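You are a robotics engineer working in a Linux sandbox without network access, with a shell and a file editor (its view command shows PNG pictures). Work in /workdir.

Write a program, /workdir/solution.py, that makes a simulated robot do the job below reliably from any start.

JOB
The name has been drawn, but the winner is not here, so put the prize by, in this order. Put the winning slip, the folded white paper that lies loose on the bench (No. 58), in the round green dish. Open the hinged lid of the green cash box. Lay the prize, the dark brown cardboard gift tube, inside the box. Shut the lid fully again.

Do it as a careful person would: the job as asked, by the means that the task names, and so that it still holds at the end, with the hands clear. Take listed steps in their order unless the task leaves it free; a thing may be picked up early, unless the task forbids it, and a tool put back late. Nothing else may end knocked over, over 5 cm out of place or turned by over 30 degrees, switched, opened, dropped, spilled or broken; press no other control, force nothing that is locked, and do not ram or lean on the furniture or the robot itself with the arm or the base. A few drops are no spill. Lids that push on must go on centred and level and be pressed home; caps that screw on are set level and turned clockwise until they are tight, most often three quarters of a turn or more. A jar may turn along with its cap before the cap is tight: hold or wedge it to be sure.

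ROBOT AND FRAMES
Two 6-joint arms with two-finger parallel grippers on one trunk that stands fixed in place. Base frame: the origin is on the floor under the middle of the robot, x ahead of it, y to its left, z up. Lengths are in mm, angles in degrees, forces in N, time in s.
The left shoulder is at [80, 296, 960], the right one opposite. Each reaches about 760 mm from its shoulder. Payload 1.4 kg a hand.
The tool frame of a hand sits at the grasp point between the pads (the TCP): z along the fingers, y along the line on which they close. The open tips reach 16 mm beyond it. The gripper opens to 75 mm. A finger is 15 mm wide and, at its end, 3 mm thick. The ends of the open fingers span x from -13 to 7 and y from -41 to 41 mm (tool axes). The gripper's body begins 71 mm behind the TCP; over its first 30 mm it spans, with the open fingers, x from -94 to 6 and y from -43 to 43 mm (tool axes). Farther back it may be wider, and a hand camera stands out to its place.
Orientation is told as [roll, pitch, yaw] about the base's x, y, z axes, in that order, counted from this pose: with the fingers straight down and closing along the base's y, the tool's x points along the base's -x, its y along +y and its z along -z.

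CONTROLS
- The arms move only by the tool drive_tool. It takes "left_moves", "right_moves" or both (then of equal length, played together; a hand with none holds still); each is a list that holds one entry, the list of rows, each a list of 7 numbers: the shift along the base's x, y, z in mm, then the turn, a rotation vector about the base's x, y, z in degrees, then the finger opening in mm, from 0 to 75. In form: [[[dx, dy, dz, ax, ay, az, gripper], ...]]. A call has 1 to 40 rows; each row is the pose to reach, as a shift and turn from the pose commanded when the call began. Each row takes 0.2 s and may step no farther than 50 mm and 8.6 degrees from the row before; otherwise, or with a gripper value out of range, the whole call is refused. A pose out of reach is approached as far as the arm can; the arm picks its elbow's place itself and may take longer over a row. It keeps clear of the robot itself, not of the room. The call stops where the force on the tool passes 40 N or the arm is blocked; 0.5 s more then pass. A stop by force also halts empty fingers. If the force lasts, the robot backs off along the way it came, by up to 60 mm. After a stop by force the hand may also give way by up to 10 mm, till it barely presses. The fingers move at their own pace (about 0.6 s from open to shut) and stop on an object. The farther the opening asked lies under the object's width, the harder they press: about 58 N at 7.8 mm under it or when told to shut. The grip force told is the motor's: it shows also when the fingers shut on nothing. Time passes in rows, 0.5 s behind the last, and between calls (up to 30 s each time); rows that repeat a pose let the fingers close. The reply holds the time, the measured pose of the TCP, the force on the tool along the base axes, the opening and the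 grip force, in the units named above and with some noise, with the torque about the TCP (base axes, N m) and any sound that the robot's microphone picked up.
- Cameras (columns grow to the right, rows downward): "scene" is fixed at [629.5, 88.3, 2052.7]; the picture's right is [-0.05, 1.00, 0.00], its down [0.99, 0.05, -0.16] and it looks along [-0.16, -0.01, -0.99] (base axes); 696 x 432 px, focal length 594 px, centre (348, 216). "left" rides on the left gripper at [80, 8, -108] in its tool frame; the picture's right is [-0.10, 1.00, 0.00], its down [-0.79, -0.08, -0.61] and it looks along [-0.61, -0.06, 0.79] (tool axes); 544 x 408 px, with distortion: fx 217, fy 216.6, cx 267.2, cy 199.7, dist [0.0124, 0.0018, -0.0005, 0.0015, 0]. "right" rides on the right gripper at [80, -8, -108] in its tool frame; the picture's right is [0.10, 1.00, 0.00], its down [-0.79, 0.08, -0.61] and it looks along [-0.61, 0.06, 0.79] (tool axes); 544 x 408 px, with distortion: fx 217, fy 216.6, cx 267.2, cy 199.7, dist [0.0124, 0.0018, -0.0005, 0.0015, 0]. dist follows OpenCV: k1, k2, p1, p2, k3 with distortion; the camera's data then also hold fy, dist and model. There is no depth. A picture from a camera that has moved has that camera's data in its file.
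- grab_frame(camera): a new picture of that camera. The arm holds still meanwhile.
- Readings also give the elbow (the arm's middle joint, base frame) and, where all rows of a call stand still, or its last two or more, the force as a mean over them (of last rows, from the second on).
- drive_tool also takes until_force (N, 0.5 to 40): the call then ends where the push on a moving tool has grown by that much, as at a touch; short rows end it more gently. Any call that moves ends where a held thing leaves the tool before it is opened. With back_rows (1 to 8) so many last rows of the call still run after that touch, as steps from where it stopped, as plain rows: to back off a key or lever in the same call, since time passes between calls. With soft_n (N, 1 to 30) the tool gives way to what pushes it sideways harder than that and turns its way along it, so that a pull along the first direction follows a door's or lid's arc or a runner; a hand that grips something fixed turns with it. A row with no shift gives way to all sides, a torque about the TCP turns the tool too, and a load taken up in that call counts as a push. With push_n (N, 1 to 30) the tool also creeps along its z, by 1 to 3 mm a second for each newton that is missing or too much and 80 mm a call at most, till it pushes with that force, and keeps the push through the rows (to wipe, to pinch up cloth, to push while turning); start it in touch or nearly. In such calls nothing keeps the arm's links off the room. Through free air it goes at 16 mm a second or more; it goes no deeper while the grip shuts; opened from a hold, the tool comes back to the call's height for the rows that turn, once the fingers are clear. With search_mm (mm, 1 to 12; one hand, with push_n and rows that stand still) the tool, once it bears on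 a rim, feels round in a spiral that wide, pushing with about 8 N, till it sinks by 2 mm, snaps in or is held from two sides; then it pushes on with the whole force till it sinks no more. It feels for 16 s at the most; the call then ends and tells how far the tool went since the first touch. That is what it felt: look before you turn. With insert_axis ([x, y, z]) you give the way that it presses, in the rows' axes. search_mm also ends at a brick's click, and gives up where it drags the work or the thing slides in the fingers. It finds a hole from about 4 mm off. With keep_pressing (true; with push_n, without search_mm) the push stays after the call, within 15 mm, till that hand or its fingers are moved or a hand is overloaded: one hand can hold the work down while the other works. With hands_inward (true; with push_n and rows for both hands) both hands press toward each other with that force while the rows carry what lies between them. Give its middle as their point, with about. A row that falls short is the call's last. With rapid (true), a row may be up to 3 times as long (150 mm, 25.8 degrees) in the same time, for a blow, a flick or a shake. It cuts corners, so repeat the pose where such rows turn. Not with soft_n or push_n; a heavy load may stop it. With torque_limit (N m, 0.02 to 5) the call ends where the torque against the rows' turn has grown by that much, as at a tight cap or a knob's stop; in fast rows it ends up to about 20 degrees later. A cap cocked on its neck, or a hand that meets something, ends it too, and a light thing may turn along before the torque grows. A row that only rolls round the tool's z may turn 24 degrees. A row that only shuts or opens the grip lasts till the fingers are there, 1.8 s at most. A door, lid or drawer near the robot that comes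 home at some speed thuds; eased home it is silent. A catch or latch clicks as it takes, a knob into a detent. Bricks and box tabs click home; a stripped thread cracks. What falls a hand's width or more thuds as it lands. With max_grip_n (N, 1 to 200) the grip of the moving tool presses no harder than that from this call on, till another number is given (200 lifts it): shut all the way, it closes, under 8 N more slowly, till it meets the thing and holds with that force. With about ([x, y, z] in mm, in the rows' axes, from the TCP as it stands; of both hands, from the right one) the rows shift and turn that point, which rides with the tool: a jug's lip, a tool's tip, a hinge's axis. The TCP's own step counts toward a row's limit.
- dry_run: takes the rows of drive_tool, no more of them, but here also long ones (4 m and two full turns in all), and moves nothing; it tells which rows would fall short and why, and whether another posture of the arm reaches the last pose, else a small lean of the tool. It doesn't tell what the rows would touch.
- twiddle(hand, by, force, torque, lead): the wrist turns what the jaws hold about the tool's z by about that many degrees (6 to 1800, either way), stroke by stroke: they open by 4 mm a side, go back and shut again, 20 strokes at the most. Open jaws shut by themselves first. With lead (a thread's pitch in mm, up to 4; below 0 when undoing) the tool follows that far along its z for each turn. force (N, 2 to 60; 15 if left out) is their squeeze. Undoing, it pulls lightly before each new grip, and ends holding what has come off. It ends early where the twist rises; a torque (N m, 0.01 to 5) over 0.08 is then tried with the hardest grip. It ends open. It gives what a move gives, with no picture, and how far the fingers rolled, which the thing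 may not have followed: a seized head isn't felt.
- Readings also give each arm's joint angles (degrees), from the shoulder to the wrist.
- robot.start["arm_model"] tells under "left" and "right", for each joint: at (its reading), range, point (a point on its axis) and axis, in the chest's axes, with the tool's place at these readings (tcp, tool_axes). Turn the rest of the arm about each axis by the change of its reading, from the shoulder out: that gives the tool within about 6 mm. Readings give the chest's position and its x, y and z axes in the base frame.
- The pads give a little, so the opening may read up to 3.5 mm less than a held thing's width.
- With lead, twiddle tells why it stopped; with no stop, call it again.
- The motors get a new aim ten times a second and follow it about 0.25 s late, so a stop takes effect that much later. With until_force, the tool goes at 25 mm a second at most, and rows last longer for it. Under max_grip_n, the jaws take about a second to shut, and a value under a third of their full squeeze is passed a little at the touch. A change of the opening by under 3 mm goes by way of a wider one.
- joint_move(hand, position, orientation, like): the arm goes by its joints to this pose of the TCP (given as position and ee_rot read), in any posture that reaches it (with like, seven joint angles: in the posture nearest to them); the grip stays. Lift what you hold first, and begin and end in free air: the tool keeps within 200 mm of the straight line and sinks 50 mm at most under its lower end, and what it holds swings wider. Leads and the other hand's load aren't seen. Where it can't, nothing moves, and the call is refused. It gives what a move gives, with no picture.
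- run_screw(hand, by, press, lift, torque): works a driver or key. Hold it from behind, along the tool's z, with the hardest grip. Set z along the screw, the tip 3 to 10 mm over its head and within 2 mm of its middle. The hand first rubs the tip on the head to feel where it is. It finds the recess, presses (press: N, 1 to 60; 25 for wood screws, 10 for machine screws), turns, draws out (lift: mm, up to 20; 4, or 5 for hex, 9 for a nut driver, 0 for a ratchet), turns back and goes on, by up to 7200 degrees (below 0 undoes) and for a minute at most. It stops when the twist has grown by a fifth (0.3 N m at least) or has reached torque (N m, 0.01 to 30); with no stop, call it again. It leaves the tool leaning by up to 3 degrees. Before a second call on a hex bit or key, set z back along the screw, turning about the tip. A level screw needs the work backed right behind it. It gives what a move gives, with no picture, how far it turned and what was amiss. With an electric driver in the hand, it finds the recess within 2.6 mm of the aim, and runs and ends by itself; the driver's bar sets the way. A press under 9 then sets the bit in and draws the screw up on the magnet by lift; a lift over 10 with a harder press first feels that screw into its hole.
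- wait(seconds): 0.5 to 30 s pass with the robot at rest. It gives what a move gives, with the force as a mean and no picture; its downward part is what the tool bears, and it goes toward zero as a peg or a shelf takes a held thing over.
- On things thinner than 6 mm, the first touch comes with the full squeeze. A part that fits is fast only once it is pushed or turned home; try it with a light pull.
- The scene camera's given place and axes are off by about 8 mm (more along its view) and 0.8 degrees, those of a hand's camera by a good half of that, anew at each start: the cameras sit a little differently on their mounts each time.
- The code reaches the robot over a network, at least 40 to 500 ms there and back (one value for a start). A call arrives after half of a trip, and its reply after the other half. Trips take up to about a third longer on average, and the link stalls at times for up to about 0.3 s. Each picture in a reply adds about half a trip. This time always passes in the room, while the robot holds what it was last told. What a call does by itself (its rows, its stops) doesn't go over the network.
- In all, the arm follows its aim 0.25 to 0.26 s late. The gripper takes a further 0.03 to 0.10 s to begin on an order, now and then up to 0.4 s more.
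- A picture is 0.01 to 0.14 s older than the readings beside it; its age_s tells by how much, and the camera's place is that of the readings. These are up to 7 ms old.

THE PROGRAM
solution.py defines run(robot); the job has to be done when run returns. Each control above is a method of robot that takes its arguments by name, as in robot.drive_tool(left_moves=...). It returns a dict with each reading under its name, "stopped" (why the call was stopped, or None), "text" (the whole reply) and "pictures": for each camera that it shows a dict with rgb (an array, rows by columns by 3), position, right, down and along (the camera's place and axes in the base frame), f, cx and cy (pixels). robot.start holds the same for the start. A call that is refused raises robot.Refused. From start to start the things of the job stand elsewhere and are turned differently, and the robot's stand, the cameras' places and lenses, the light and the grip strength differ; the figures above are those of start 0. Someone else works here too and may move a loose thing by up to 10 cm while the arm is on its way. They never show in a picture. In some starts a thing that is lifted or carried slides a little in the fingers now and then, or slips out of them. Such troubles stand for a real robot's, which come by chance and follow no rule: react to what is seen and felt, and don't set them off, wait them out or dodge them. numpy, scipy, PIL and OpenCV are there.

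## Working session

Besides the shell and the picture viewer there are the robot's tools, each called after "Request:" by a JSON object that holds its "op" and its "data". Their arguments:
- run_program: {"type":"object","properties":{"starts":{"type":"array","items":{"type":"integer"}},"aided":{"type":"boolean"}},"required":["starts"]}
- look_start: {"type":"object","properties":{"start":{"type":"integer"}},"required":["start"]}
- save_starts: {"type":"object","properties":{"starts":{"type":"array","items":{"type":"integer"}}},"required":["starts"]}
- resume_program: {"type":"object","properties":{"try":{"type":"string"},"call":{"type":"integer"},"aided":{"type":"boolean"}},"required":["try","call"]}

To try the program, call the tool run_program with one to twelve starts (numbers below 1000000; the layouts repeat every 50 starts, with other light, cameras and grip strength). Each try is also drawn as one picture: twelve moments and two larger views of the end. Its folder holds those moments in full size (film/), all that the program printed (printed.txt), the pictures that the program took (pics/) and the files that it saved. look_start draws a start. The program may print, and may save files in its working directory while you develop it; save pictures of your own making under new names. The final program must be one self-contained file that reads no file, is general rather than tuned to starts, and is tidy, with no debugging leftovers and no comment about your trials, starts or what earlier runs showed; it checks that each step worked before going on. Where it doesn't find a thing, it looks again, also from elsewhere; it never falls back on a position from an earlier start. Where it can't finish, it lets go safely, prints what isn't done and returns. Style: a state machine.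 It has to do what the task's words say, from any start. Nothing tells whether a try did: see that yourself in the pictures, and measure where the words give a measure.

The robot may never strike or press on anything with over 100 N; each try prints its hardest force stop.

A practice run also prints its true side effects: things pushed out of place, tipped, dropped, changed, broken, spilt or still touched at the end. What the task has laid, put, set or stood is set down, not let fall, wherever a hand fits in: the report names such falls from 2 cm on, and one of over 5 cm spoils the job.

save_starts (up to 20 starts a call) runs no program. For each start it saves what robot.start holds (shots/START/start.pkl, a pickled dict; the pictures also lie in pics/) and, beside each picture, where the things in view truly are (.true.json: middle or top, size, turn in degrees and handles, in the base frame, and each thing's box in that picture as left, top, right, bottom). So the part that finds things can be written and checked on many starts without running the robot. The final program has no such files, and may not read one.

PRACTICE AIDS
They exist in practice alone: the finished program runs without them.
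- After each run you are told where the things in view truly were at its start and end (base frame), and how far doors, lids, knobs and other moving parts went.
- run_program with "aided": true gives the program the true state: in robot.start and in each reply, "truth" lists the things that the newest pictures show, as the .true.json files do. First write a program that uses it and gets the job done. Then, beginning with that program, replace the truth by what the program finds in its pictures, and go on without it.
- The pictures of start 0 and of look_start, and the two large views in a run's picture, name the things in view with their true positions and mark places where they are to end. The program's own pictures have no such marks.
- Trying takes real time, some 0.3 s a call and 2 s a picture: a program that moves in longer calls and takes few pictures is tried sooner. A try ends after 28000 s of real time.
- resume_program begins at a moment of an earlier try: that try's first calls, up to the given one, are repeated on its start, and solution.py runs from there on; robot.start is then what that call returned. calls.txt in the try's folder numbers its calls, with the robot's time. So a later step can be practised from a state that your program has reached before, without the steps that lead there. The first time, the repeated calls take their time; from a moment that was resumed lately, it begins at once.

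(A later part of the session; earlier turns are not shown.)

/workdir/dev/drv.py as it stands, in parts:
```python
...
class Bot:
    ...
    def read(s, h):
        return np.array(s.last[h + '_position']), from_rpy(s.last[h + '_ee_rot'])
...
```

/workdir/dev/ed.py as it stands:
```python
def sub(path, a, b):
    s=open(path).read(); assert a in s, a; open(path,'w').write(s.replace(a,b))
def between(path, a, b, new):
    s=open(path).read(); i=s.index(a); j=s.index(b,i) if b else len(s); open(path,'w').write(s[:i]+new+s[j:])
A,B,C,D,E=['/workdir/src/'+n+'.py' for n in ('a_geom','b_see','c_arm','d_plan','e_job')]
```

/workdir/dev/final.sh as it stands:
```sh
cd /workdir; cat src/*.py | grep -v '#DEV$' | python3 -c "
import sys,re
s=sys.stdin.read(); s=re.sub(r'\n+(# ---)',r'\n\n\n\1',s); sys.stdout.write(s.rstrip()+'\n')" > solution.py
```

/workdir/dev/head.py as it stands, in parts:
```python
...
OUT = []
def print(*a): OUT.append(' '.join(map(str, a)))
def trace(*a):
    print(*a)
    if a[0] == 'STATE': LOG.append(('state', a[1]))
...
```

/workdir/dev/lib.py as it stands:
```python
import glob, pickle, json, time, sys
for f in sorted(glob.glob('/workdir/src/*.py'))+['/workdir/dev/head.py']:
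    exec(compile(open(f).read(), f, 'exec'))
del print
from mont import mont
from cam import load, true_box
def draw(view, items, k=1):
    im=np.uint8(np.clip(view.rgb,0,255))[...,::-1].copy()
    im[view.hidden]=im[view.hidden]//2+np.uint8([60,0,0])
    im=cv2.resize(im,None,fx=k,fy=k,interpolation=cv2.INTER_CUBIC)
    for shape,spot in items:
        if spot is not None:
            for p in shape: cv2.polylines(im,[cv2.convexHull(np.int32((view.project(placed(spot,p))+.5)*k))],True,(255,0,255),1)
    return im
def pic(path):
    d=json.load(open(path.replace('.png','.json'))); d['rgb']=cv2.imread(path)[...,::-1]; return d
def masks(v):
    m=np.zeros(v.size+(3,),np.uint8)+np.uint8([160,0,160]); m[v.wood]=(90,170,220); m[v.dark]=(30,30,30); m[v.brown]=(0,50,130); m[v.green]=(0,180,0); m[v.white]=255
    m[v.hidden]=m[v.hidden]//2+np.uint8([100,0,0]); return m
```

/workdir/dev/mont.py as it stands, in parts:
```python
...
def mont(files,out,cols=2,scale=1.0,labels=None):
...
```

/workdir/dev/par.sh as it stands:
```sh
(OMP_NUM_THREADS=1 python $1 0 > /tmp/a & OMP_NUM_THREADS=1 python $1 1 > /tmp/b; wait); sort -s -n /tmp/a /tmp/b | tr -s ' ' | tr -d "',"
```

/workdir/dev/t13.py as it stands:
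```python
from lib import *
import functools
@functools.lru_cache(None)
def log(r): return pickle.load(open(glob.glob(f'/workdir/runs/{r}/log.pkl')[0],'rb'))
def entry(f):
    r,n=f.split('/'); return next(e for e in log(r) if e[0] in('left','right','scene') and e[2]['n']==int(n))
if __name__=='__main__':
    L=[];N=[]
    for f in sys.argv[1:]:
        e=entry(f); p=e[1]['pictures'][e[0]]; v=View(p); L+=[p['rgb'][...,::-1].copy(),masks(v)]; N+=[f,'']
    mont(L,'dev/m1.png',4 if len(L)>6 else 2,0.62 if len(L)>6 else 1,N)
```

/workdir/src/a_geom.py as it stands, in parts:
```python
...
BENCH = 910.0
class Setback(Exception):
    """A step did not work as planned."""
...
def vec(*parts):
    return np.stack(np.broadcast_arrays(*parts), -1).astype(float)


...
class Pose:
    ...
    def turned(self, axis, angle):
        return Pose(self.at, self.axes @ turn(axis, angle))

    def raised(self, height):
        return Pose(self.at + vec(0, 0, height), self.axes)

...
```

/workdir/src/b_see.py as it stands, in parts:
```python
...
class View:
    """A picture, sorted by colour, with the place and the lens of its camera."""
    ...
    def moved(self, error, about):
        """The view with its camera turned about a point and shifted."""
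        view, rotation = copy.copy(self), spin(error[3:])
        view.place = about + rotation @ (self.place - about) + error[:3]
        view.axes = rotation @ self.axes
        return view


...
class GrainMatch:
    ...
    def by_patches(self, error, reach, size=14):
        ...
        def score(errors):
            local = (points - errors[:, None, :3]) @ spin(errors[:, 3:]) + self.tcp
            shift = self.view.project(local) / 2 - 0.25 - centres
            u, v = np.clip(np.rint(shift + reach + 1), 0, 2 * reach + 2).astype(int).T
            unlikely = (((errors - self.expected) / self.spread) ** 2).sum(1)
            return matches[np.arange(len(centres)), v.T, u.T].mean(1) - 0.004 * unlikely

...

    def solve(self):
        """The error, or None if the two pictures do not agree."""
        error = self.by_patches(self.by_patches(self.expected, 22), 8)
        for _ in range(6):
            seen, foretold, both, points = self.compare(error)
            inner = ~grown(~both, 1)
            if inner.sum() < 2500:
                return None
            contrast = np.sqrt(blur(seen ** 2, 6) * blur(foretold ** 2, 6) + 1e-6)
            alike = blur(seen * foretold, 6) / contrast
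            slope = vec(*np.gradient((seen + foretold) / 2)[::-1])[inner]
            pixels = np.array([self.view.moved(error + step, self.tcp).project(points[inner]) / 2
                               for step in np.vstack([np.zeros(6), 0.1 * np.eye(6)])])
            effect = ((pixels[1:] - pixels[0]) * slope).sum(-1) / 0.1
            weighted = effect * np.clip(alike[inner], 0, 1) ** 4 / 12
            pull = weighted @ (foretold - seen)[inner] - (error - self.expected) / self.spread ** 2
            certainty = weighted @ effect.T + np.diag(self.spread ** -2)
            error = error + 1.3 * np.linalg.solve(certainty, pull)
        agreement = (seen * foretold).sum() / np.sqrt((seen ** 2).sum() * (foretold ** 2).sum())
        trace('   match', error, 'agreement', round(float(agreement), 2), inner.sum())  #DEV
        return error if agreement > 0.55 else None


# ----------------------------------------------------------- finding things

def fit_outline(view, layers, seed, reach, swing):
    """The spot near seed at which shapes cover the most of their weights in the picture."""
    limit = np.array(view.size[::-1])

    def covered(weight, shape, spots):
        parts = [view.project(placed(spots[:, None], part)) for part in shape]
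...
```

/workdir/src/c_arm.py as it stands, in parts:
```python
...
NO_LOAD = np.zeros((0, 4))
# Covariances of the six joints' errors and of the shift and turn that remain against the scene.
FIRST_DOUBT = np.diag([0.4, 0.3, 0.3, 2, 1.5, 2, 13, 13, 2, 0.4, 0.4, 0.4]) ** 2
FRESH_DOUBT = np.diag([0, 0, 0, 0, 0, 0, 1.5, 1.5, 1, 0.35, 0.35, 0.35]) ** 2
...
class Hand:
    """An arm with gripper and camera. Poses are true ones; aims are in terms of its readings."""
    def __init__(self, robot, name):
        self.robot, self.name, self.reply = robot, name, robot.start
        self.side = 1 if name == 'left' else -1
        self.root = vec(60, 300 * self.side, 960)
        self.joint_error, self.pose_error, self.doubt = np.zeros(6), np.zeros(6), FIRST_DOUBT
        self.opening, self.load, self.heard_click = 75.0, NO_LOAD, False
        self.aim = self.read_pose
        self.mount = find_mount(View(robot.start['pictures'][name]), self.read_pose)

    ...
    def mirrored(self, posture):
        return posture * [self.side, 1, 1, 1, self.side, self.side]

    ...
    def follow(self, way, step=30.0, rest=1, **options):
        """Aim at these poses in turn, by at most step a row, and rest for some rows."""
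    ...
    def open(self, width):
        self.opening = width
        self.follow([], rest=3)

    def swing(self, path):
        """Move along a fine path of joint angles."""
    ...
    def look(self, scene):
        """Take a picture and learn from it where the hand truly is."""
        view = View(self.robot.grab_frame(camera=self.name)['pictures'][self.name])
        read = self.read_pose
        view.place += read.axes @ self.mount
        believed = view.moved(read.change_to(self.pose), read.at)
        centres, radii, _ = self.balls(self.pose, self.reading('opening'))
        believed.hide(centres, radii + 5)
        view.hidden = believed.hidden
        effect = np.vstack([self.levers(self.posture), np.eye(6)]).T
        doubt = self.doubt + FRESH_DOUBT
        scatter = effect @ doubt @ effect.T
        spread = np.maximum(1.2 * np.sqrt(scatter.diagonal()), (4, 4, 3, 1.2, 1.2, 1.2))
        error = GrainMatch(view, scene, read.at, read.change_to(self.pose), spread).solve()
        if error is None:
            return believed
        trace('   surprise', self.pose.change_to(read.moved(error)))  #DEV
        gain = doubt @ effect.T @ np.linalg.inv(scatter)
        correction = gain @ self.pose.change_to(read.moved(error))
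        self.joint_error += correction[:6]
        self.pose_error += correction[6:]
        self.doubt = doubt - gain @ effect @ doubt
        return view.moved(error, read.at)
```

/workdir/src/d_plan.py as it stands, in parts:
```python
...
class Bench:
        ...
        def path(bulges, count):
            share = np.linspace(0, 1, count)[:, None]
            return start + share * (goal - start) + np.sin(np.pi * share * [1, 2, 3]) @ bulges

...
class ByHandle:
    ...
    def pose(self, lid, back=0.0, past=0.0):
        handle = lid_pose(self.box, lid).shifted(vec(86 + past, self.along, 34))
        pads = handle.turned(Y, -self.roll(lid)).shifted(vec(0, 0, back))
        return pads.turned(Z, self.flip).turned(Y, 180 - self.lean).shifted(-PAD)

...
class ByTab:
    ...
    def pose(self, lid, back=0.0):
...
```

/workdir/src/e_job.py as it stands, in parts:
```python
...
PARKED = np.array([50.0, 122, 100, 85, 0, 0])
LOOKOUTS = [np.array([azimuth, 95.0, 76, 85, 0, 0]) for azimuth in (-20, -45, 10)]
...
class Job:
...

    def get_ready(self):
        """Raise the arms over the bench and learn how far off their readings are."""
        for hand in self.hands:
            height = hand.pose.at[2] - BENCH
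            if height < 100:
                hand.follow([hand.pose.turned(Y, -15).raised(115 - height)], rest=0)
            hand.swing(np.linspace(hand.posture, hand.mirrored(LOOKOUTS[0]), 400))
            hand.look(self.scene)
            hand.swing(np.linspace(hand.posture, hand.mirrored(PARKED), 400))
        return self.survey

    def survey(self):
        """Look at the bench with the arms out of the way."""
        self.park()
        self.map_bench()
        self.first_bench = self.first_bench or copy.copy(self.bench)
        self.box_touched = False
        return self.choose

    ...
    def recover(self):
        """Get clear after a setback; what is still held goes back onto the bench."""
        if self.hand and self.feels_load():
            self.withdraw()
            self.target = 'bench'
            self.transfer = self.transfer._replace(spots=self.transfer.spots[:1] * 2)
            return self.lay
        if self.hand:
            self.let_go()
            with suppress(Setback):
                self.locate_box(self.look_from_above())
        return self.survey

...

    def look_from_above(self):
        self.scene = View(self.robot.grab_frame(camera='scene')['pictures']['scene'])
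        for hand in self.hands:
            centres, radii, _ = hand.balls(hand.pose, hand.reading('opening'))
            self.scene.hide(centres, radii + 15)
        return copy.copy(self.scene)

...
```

View /workdir/dev/m1.png

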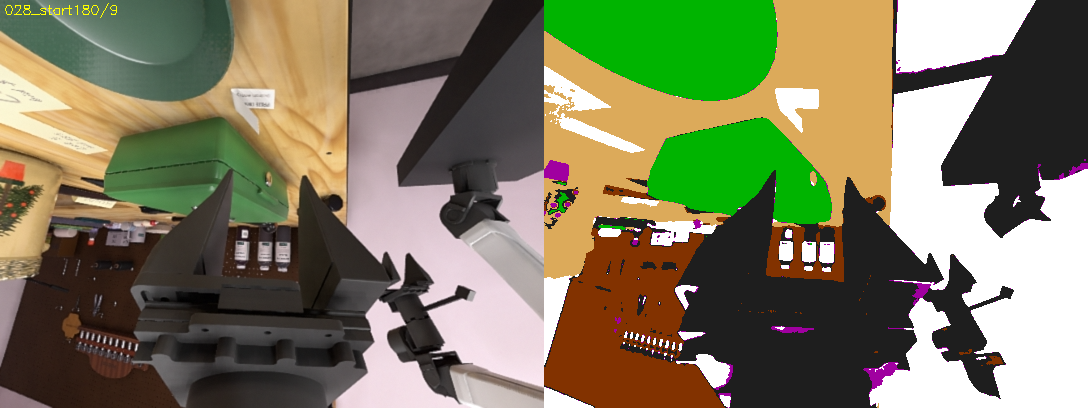

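```bash
cd /workdir && python3 - <<'E'
import glob,re,numpy as np
seen={}
for f in sorted(glob.glob('runs/0*/trace.txt')):
    t=open(f).read().split('STATE survey')[0]
    m=re.findall(r'match \[([^]]*)\] agreement ([\d.]+) (\d+)',t)
    if len(m)==2: seen[f.split('start')[1]]=np.array([[*map(float,a.split()),float(b),int(c)] for a,b,c in m])
V=np.array(list(seen.values())); np.set_printoptions(precision=2,suppress=True,linewidth=200)
print(len(V)); print('sd',V.std(0)); print('max',abs(V).max(0)); print('diff sd',(V[:,0]-V[:,1]).std(0)); print(np.sort(V[...,6].ravel())[:10], np.sort(V[...,7].ravel())[:6]); print(np.sort(np.hypot(V[...,0],V[...,1]).max(1))[-10:])
E
python3 - <<'E'
import sys; sys.path.insert(0,'/workdir/dev')
from ed import *
sub(B,'''    def solve(self):
        """The error, or None if the two pictures do not agree."""
        error = self.by_patches(self.by_patches(self.expected, 22), 8)
''','''    def refine(self, guess):
        """The error near a guess, or None if the two pictures do not agree there."""
        error = self.by_patches(self.by_patches(guess, 22), 8)
''')
sub(B,'''        return error if agreement > 0.55 else None
''','''        return error if agreement > 0.55 else None

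    def solve(self):
        """Begin at the expected error, then at guesses all round it."""
        for x, y in sorted(product((0, 2, -2), repeat=2), key=np.linalg.norm):
            error = self.refine(self.expected + self.spread * (x, y, 0, 0, 0, 0))
            if error is not None:
                return error
        return None
''')
sub(B,"            unlikely = (((errors - self.expected) / self.spread) ** 2).sum(1)","            unlikely = (((errors - error) / self.spread) ** 2).sum(1)")
sub(C,"2, 13, 13, 2,","2, 15, 15, 2,")
sub(C,"        self.opening, self.load, self.heard_click = 75.0, NO_LOAD, False\n","        self.opening, self.load = 75.0, NO_LOAD\n        self.aligned = self.heard_click = False\n")
sub(C,"        self.doubt = doubt - gain @ effect @ doubt\n","        self.doubt, self.aligned = doubt - gain @ effect @ doubt, True\n")
between(E,"    def get_ready(self):","    def survey(self):",'''    def get_ready(self):
        """Raise the arms over the bench and learn how far off their readings are."""
        for posture, hand in product(LOOKOUTS, self.hands):
            if hand.aligned:
                continue
            height = hand.pose.at[2] - BENCH
            if height < 100:
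                hand.follow([hand.pose.turned(Y, -15).raised(115 - height)], rest=0)
            hand.swing(np.linspace(hand.posture, hand.mirrored(posture), 400))
            hand.look(self.scene)
            hand.swing(np.linspace(hand.posture, hand.mirrored(PARKED), 400))
            self.look_from_above()
        if not self.hands_aligned():
            raise Setback("a hand's pictures do not match the scene")
        return self.survey

''')
sub(E,'''        """Get clear after a setback; what is still held goes back onto the bench."""
''','''        """Get clear after a setback; what is still held goes back onto the bench."""
        if not self.hands_aligned():
            return self.get_ready
''')
sub(E,"    def look_from_above(self):\n","    def hands_aligned(self):\n        return all(hand.aligned for hand in self.hands)\n\n    def look_from_above(self):\n")
E
cat > dev/t40.py <<'E'
from t13 import *
import lib,copy
class Fake:
    def grab_frame(s,camera): return s.next
rng=np.random.default_rng(int(sys.argv[1]))
for d in sorted(glob.glob('/workdir/runs/02[238]_*'))[int(sys.argv[1])::2]:
    r=d.split('/')[-1]; Lg=log(r); out=[]
    for name in('left','right'):
        i=next(i for i,e in enumerate(Lg) if e[0]==name); f=Fake(); f.start=Lg[0][1]; h0=Hand(f,name); h0.reply=Lg[i-1][1]; f.next=Lg[i][1]
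        sc=View(f.start['pictures']['scene']); ref=None
        for k in range(3):
            h=copy.copy(h0); h.joint_error=np.zeros(6); h.pose_error=np.zeros(6); a=rng.uniform(0,6.3)
            off=np.zeros(3) if k==0 else (45,65)[k-1]*vec(np.cos(a),np.sin(a),0)-(ref.at-h0.pose.at)*[1,1,0]
            OUT.clear(); h.look(sc.moved(np.r_[off,0,0,0],sc.place)); n=sum('match' in l for l in OUT)
            if k==0: ref=h.pose; out.append(f'|{n}:'+(OUT[-2].split('agreement')[1].split()[0] if h.aligned else 'FAIL'))
            else: out.append(f'{n}:{np.linalg.norm(h.pose.at-off-ref.at):.1f}' if h.aligned else 'FAIL')
    print(r[9:],*out); log.cache_clear()
E
cd dev; time sh par.sh t40.py | paste - -
```

```text
79
sd [[  10.83   10.37    3.73    1.49    2.12    1.88    0.01 2534.51]
 [   9.71   10.59    4.15    1.88    2.22    2.31    0.06 3053.44]]
max [[   42.3     27.6     10.1      4.9      4.8      6.5      0.99 15025.  ]
 [   28.6     32.4     12.2      5.2      5.8      7.4      0.99 15576.  ]]
diff sd [   5.15    6.85    5.89    2.54    3.4     2.6     0.06 1984.92]
[0.4  0.89 0.89 0.9  0.9  0.9  0.9  0.91 0.91 0.91] [3776. 3869. 3915. 3954. 4100. 4362.]
[24.08 24.15 24.39 25.54 26.34 26.46 27.78 28.72 39.33 47.68]
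 match [ 2.1 0.7 -7.9 -2.1 4.5 0.9] agreement 0.95 7095	 surprise [ 2.1 0.7 -7.9 -2.1 4.5 0.9]
 match [ 5.3 1.8 -0. 1.2 -1.7 -0.5] agreement 0.94 7206	 surprise [ 5.3 1.8 -0. 1.2 -1.7 -0.5]Traceback (most recent call last):
  File "/workdir/dev/t40.py", line 15, in <module>
    if k==0: ref=h.pose; out.append(f'|{n}:'+(OUT[-2].split('agreement')[1].split()[0] if h.aligned else 'FAIL'))
                                              ~~~^^^^
IndexError: list index out of range
Traceback (most recent call last):
  File "/workdir/dev/t40.py", line 15, in <module>
    if k==0: ref=h.pose; out.append(f'|{n}:'+(OUT[-2].split('agreement')[1].split()[0] if h.aligned else 'FAIL'))
                                              ~~~^^^^
IndexError: list index out of range

real	0m1.755s
user	0m2.572s
sys	0m0.743s
```

```bash
cd /workdir/dev && sed -i "s/^class Fake:/lib.trace=lambda *a:OUT.append(' '.join(map(str,a)))\nclass Fake:/" t40.py && time sh par.sh t40.py | paste - -
```

```text
72 |1:0.95 1:0.2 1:0.1 |1:0.95 1:0.1 3:0.1	73 |1:0.94 1:0.2 1:0.8 |1:0.93 1:0.3 5:0.4
74 |1:0.97 1:0.3 5:0.2 |1:0.95 1:0.2 4:0.1	75 |1:0.96 1:0.1 1:0.6 |1:0.93 1:0.4 5:0.3
76 |1:0.99 4:0.1 1:0.1 |1:0.98 1:0.1 5:0.1	78 |1:0.96 1:0.1 4:0.1 |1:0.95 1:0.1 1:0.1
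78 |1:0.96 1:0.1 1:0.2 |1:0.95 1:0.1 2:0.1	79 |1:0.96 1:0.2 4:0.1 |1:0.94 1:0.3 5:0.3
80 |1:0.98 1:0.1 1:0.1 |1:0.97 5:0.1 4:0.1	81 |1:0.97 1:0.2 4:0.1 |1:0.94 1:0.2 1:0.2
81 |1:0.97 1:0.1 3:8.6 |1:0.94 1:0.1 2:0.3	82 |1:0.98 1:0.2 5:0.1 |1:0.96 1:0.2 4:0.1
83 |1:0.97 1:0.5 1:0.7 |1:0.93 3:0.2 2:0.5	84 |1:0.98 1:0.1 1:0.1 |1:0.97 1:0.0 4:0.0
85 |1:0.99 1:0.1 2:0.1 |1:0.98 1:0.1 5:0.1	86 |1:0.97 1:0.1 1:0.1 |1:0.96 1:0.1 1:0.1
88 |1:0.95 1:0.3 1:0.4 |1:0.97 1:0.1 4:0.0	90 |1:0.96 1:0.3 3:0.4 |1:0.94 1:0.2 1:0.2
91 |1:0.97 1:0.2 5:0.3 |1:0.95 1:0.2 2:0.1	92 |1:0.94 1:0.1 1:0.3 |1:0.94 1:0.1 5:0.1
93 |1:0.97 1:0.1 1:0.1 |1:0.95 1:0.0 1:0.1	95 |1:0.94 1:0.1 5:0.4 |1:0.9 1:0.3 1:0.6
97 |1:0.94 1:0.3 1:0.5 |1:0.92 1:0.3 1:0.2	98 |1:0.98 1:0.1 1:0.3 |1:0.96 1:0.2 5:0.2
150 |1:0.97 1:0.1 5:0.1 |1:0.95 1:0.1 4:0.1	151 |1:0.98 1:0.3 1:0.4 |1:0.95 5:0.3 2:0.4
158 |1:0.98 3:0.0 1:0.2 |1:0.98 1:0.1 1:0.1	166 |1:0.99 1:0.4 1:0.6 |1:0.94 1:0.2 1:0.3
169 |1:0.97 1:0.1 1:0.1 |1:0.97 1:0.0 1:0.1	180 |1:0.96 1:0.2 1:0.3 |3:0.92 1:0.3 1:0.5
187 |1:0.95 1:1.2 1:1.4 |1:0.93 1:0.6 1:1.0	189 |1:0.98 1:0.3 2:0.5 |1:0.96 1:0.2 5:0.3
191 |1:0.96 1:0.3 1:0.7 |1:0.94 1:0.1 1:0.6	194 |1:0.93 1:0.2 2:0.5 |1:0.93 1:0.3 5:0.2
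195 |1:0.97 1:0.3 1:0.3 |1:0.92 1:0.1 3:0.3	196 |1:0.97 1:0.4 1:0.9 |1:0.96 2:0.2 1:0.6
real	1m22.304s
user	2m26.631s
sys	0m12.198s
```

```bash
cd /workdir && cat runs/02[1-8]_*/trace.txt | grep -oE "agreement [0-9.]+ [0-9]+" | sort -k2 -n | head -14 | tr '\n' ';'; cat runs/02[1-8]_*/trace.txt | grep -c agreement; cd dev; sed -i "s/    print(r\[9:\],\*out); log.cache_clear()/    print(r[9:],*sorted(AG)); AG.clear(); log.cache_clear()/; s/^class Fake:/AG=[]\nclass Fake:/; s/; n=sum('match' in l for l in OUT)/; n=sum('match' in l for l in OUT); AG+=[x for x in [float(l.split('agreement')[1].split()[0]) for l in OUT if 'match' in l] if x<0.88]/" t40.py; sh par.sh t40.py | cut -s -d' ' -f2- | tr ' ' '\n' | sort -rn | head -12 | tr '\n' ' '; cd ..; for s in 191 169; do awk '/^STATE/{s=$2; if(s=="lay")l=1; else if(l) exit} s=="lay" && /grab right/{printf "028_start'$s'/%s ",$1}' runs/028_start$s/trace.txt; done > /tmp/l; python3 - <<'E'
import sys; sys.path.insert(0,'dev')
from t13 import *
F=open('/tmp/l').read().split()
mont([entry(f)[1]['pictures']['right']['rgb'][:260,120:420,::-1].copy() for f in F],'dev/m1.png',4,1,F)
E
```

```text
agreement 0.39 4074;agreement 0.39 4174;agreement 0.4 4584;agreement 0.77 2747;agreement 0.79 2829;agreement 0.79 3760;agreement 0.8 3651;agreement 0.8 3712;agreement 0.8 7965;agreement 0.81 3522;agreement 0.81 3610;agreement 0.81 3682;agreement 0.81 4994;agreement 0.81 9376;772
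0.79 0.41 0.41 0.38 0.31 0.31 0.3 0.3 0.3 0.3 0.29 0.29 
```

View /workdir/dev/m1.png

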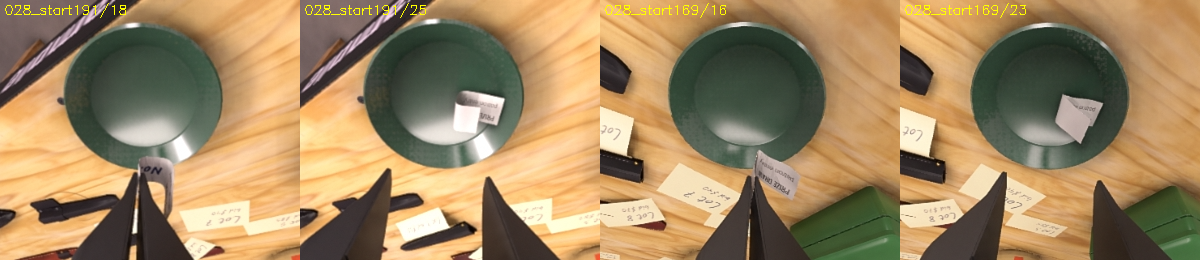

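```bash
cd /workdir && cp -r src dev/src_029 && sh dev/final.sh && python3 -c "import solution" && rm -rf __pycache__ && wc -l solution.py && grep -nE "trace|DEV|truth|pickle" solution.py; awk 'length>100' solution.py
```

```text
1508 solution.py
```

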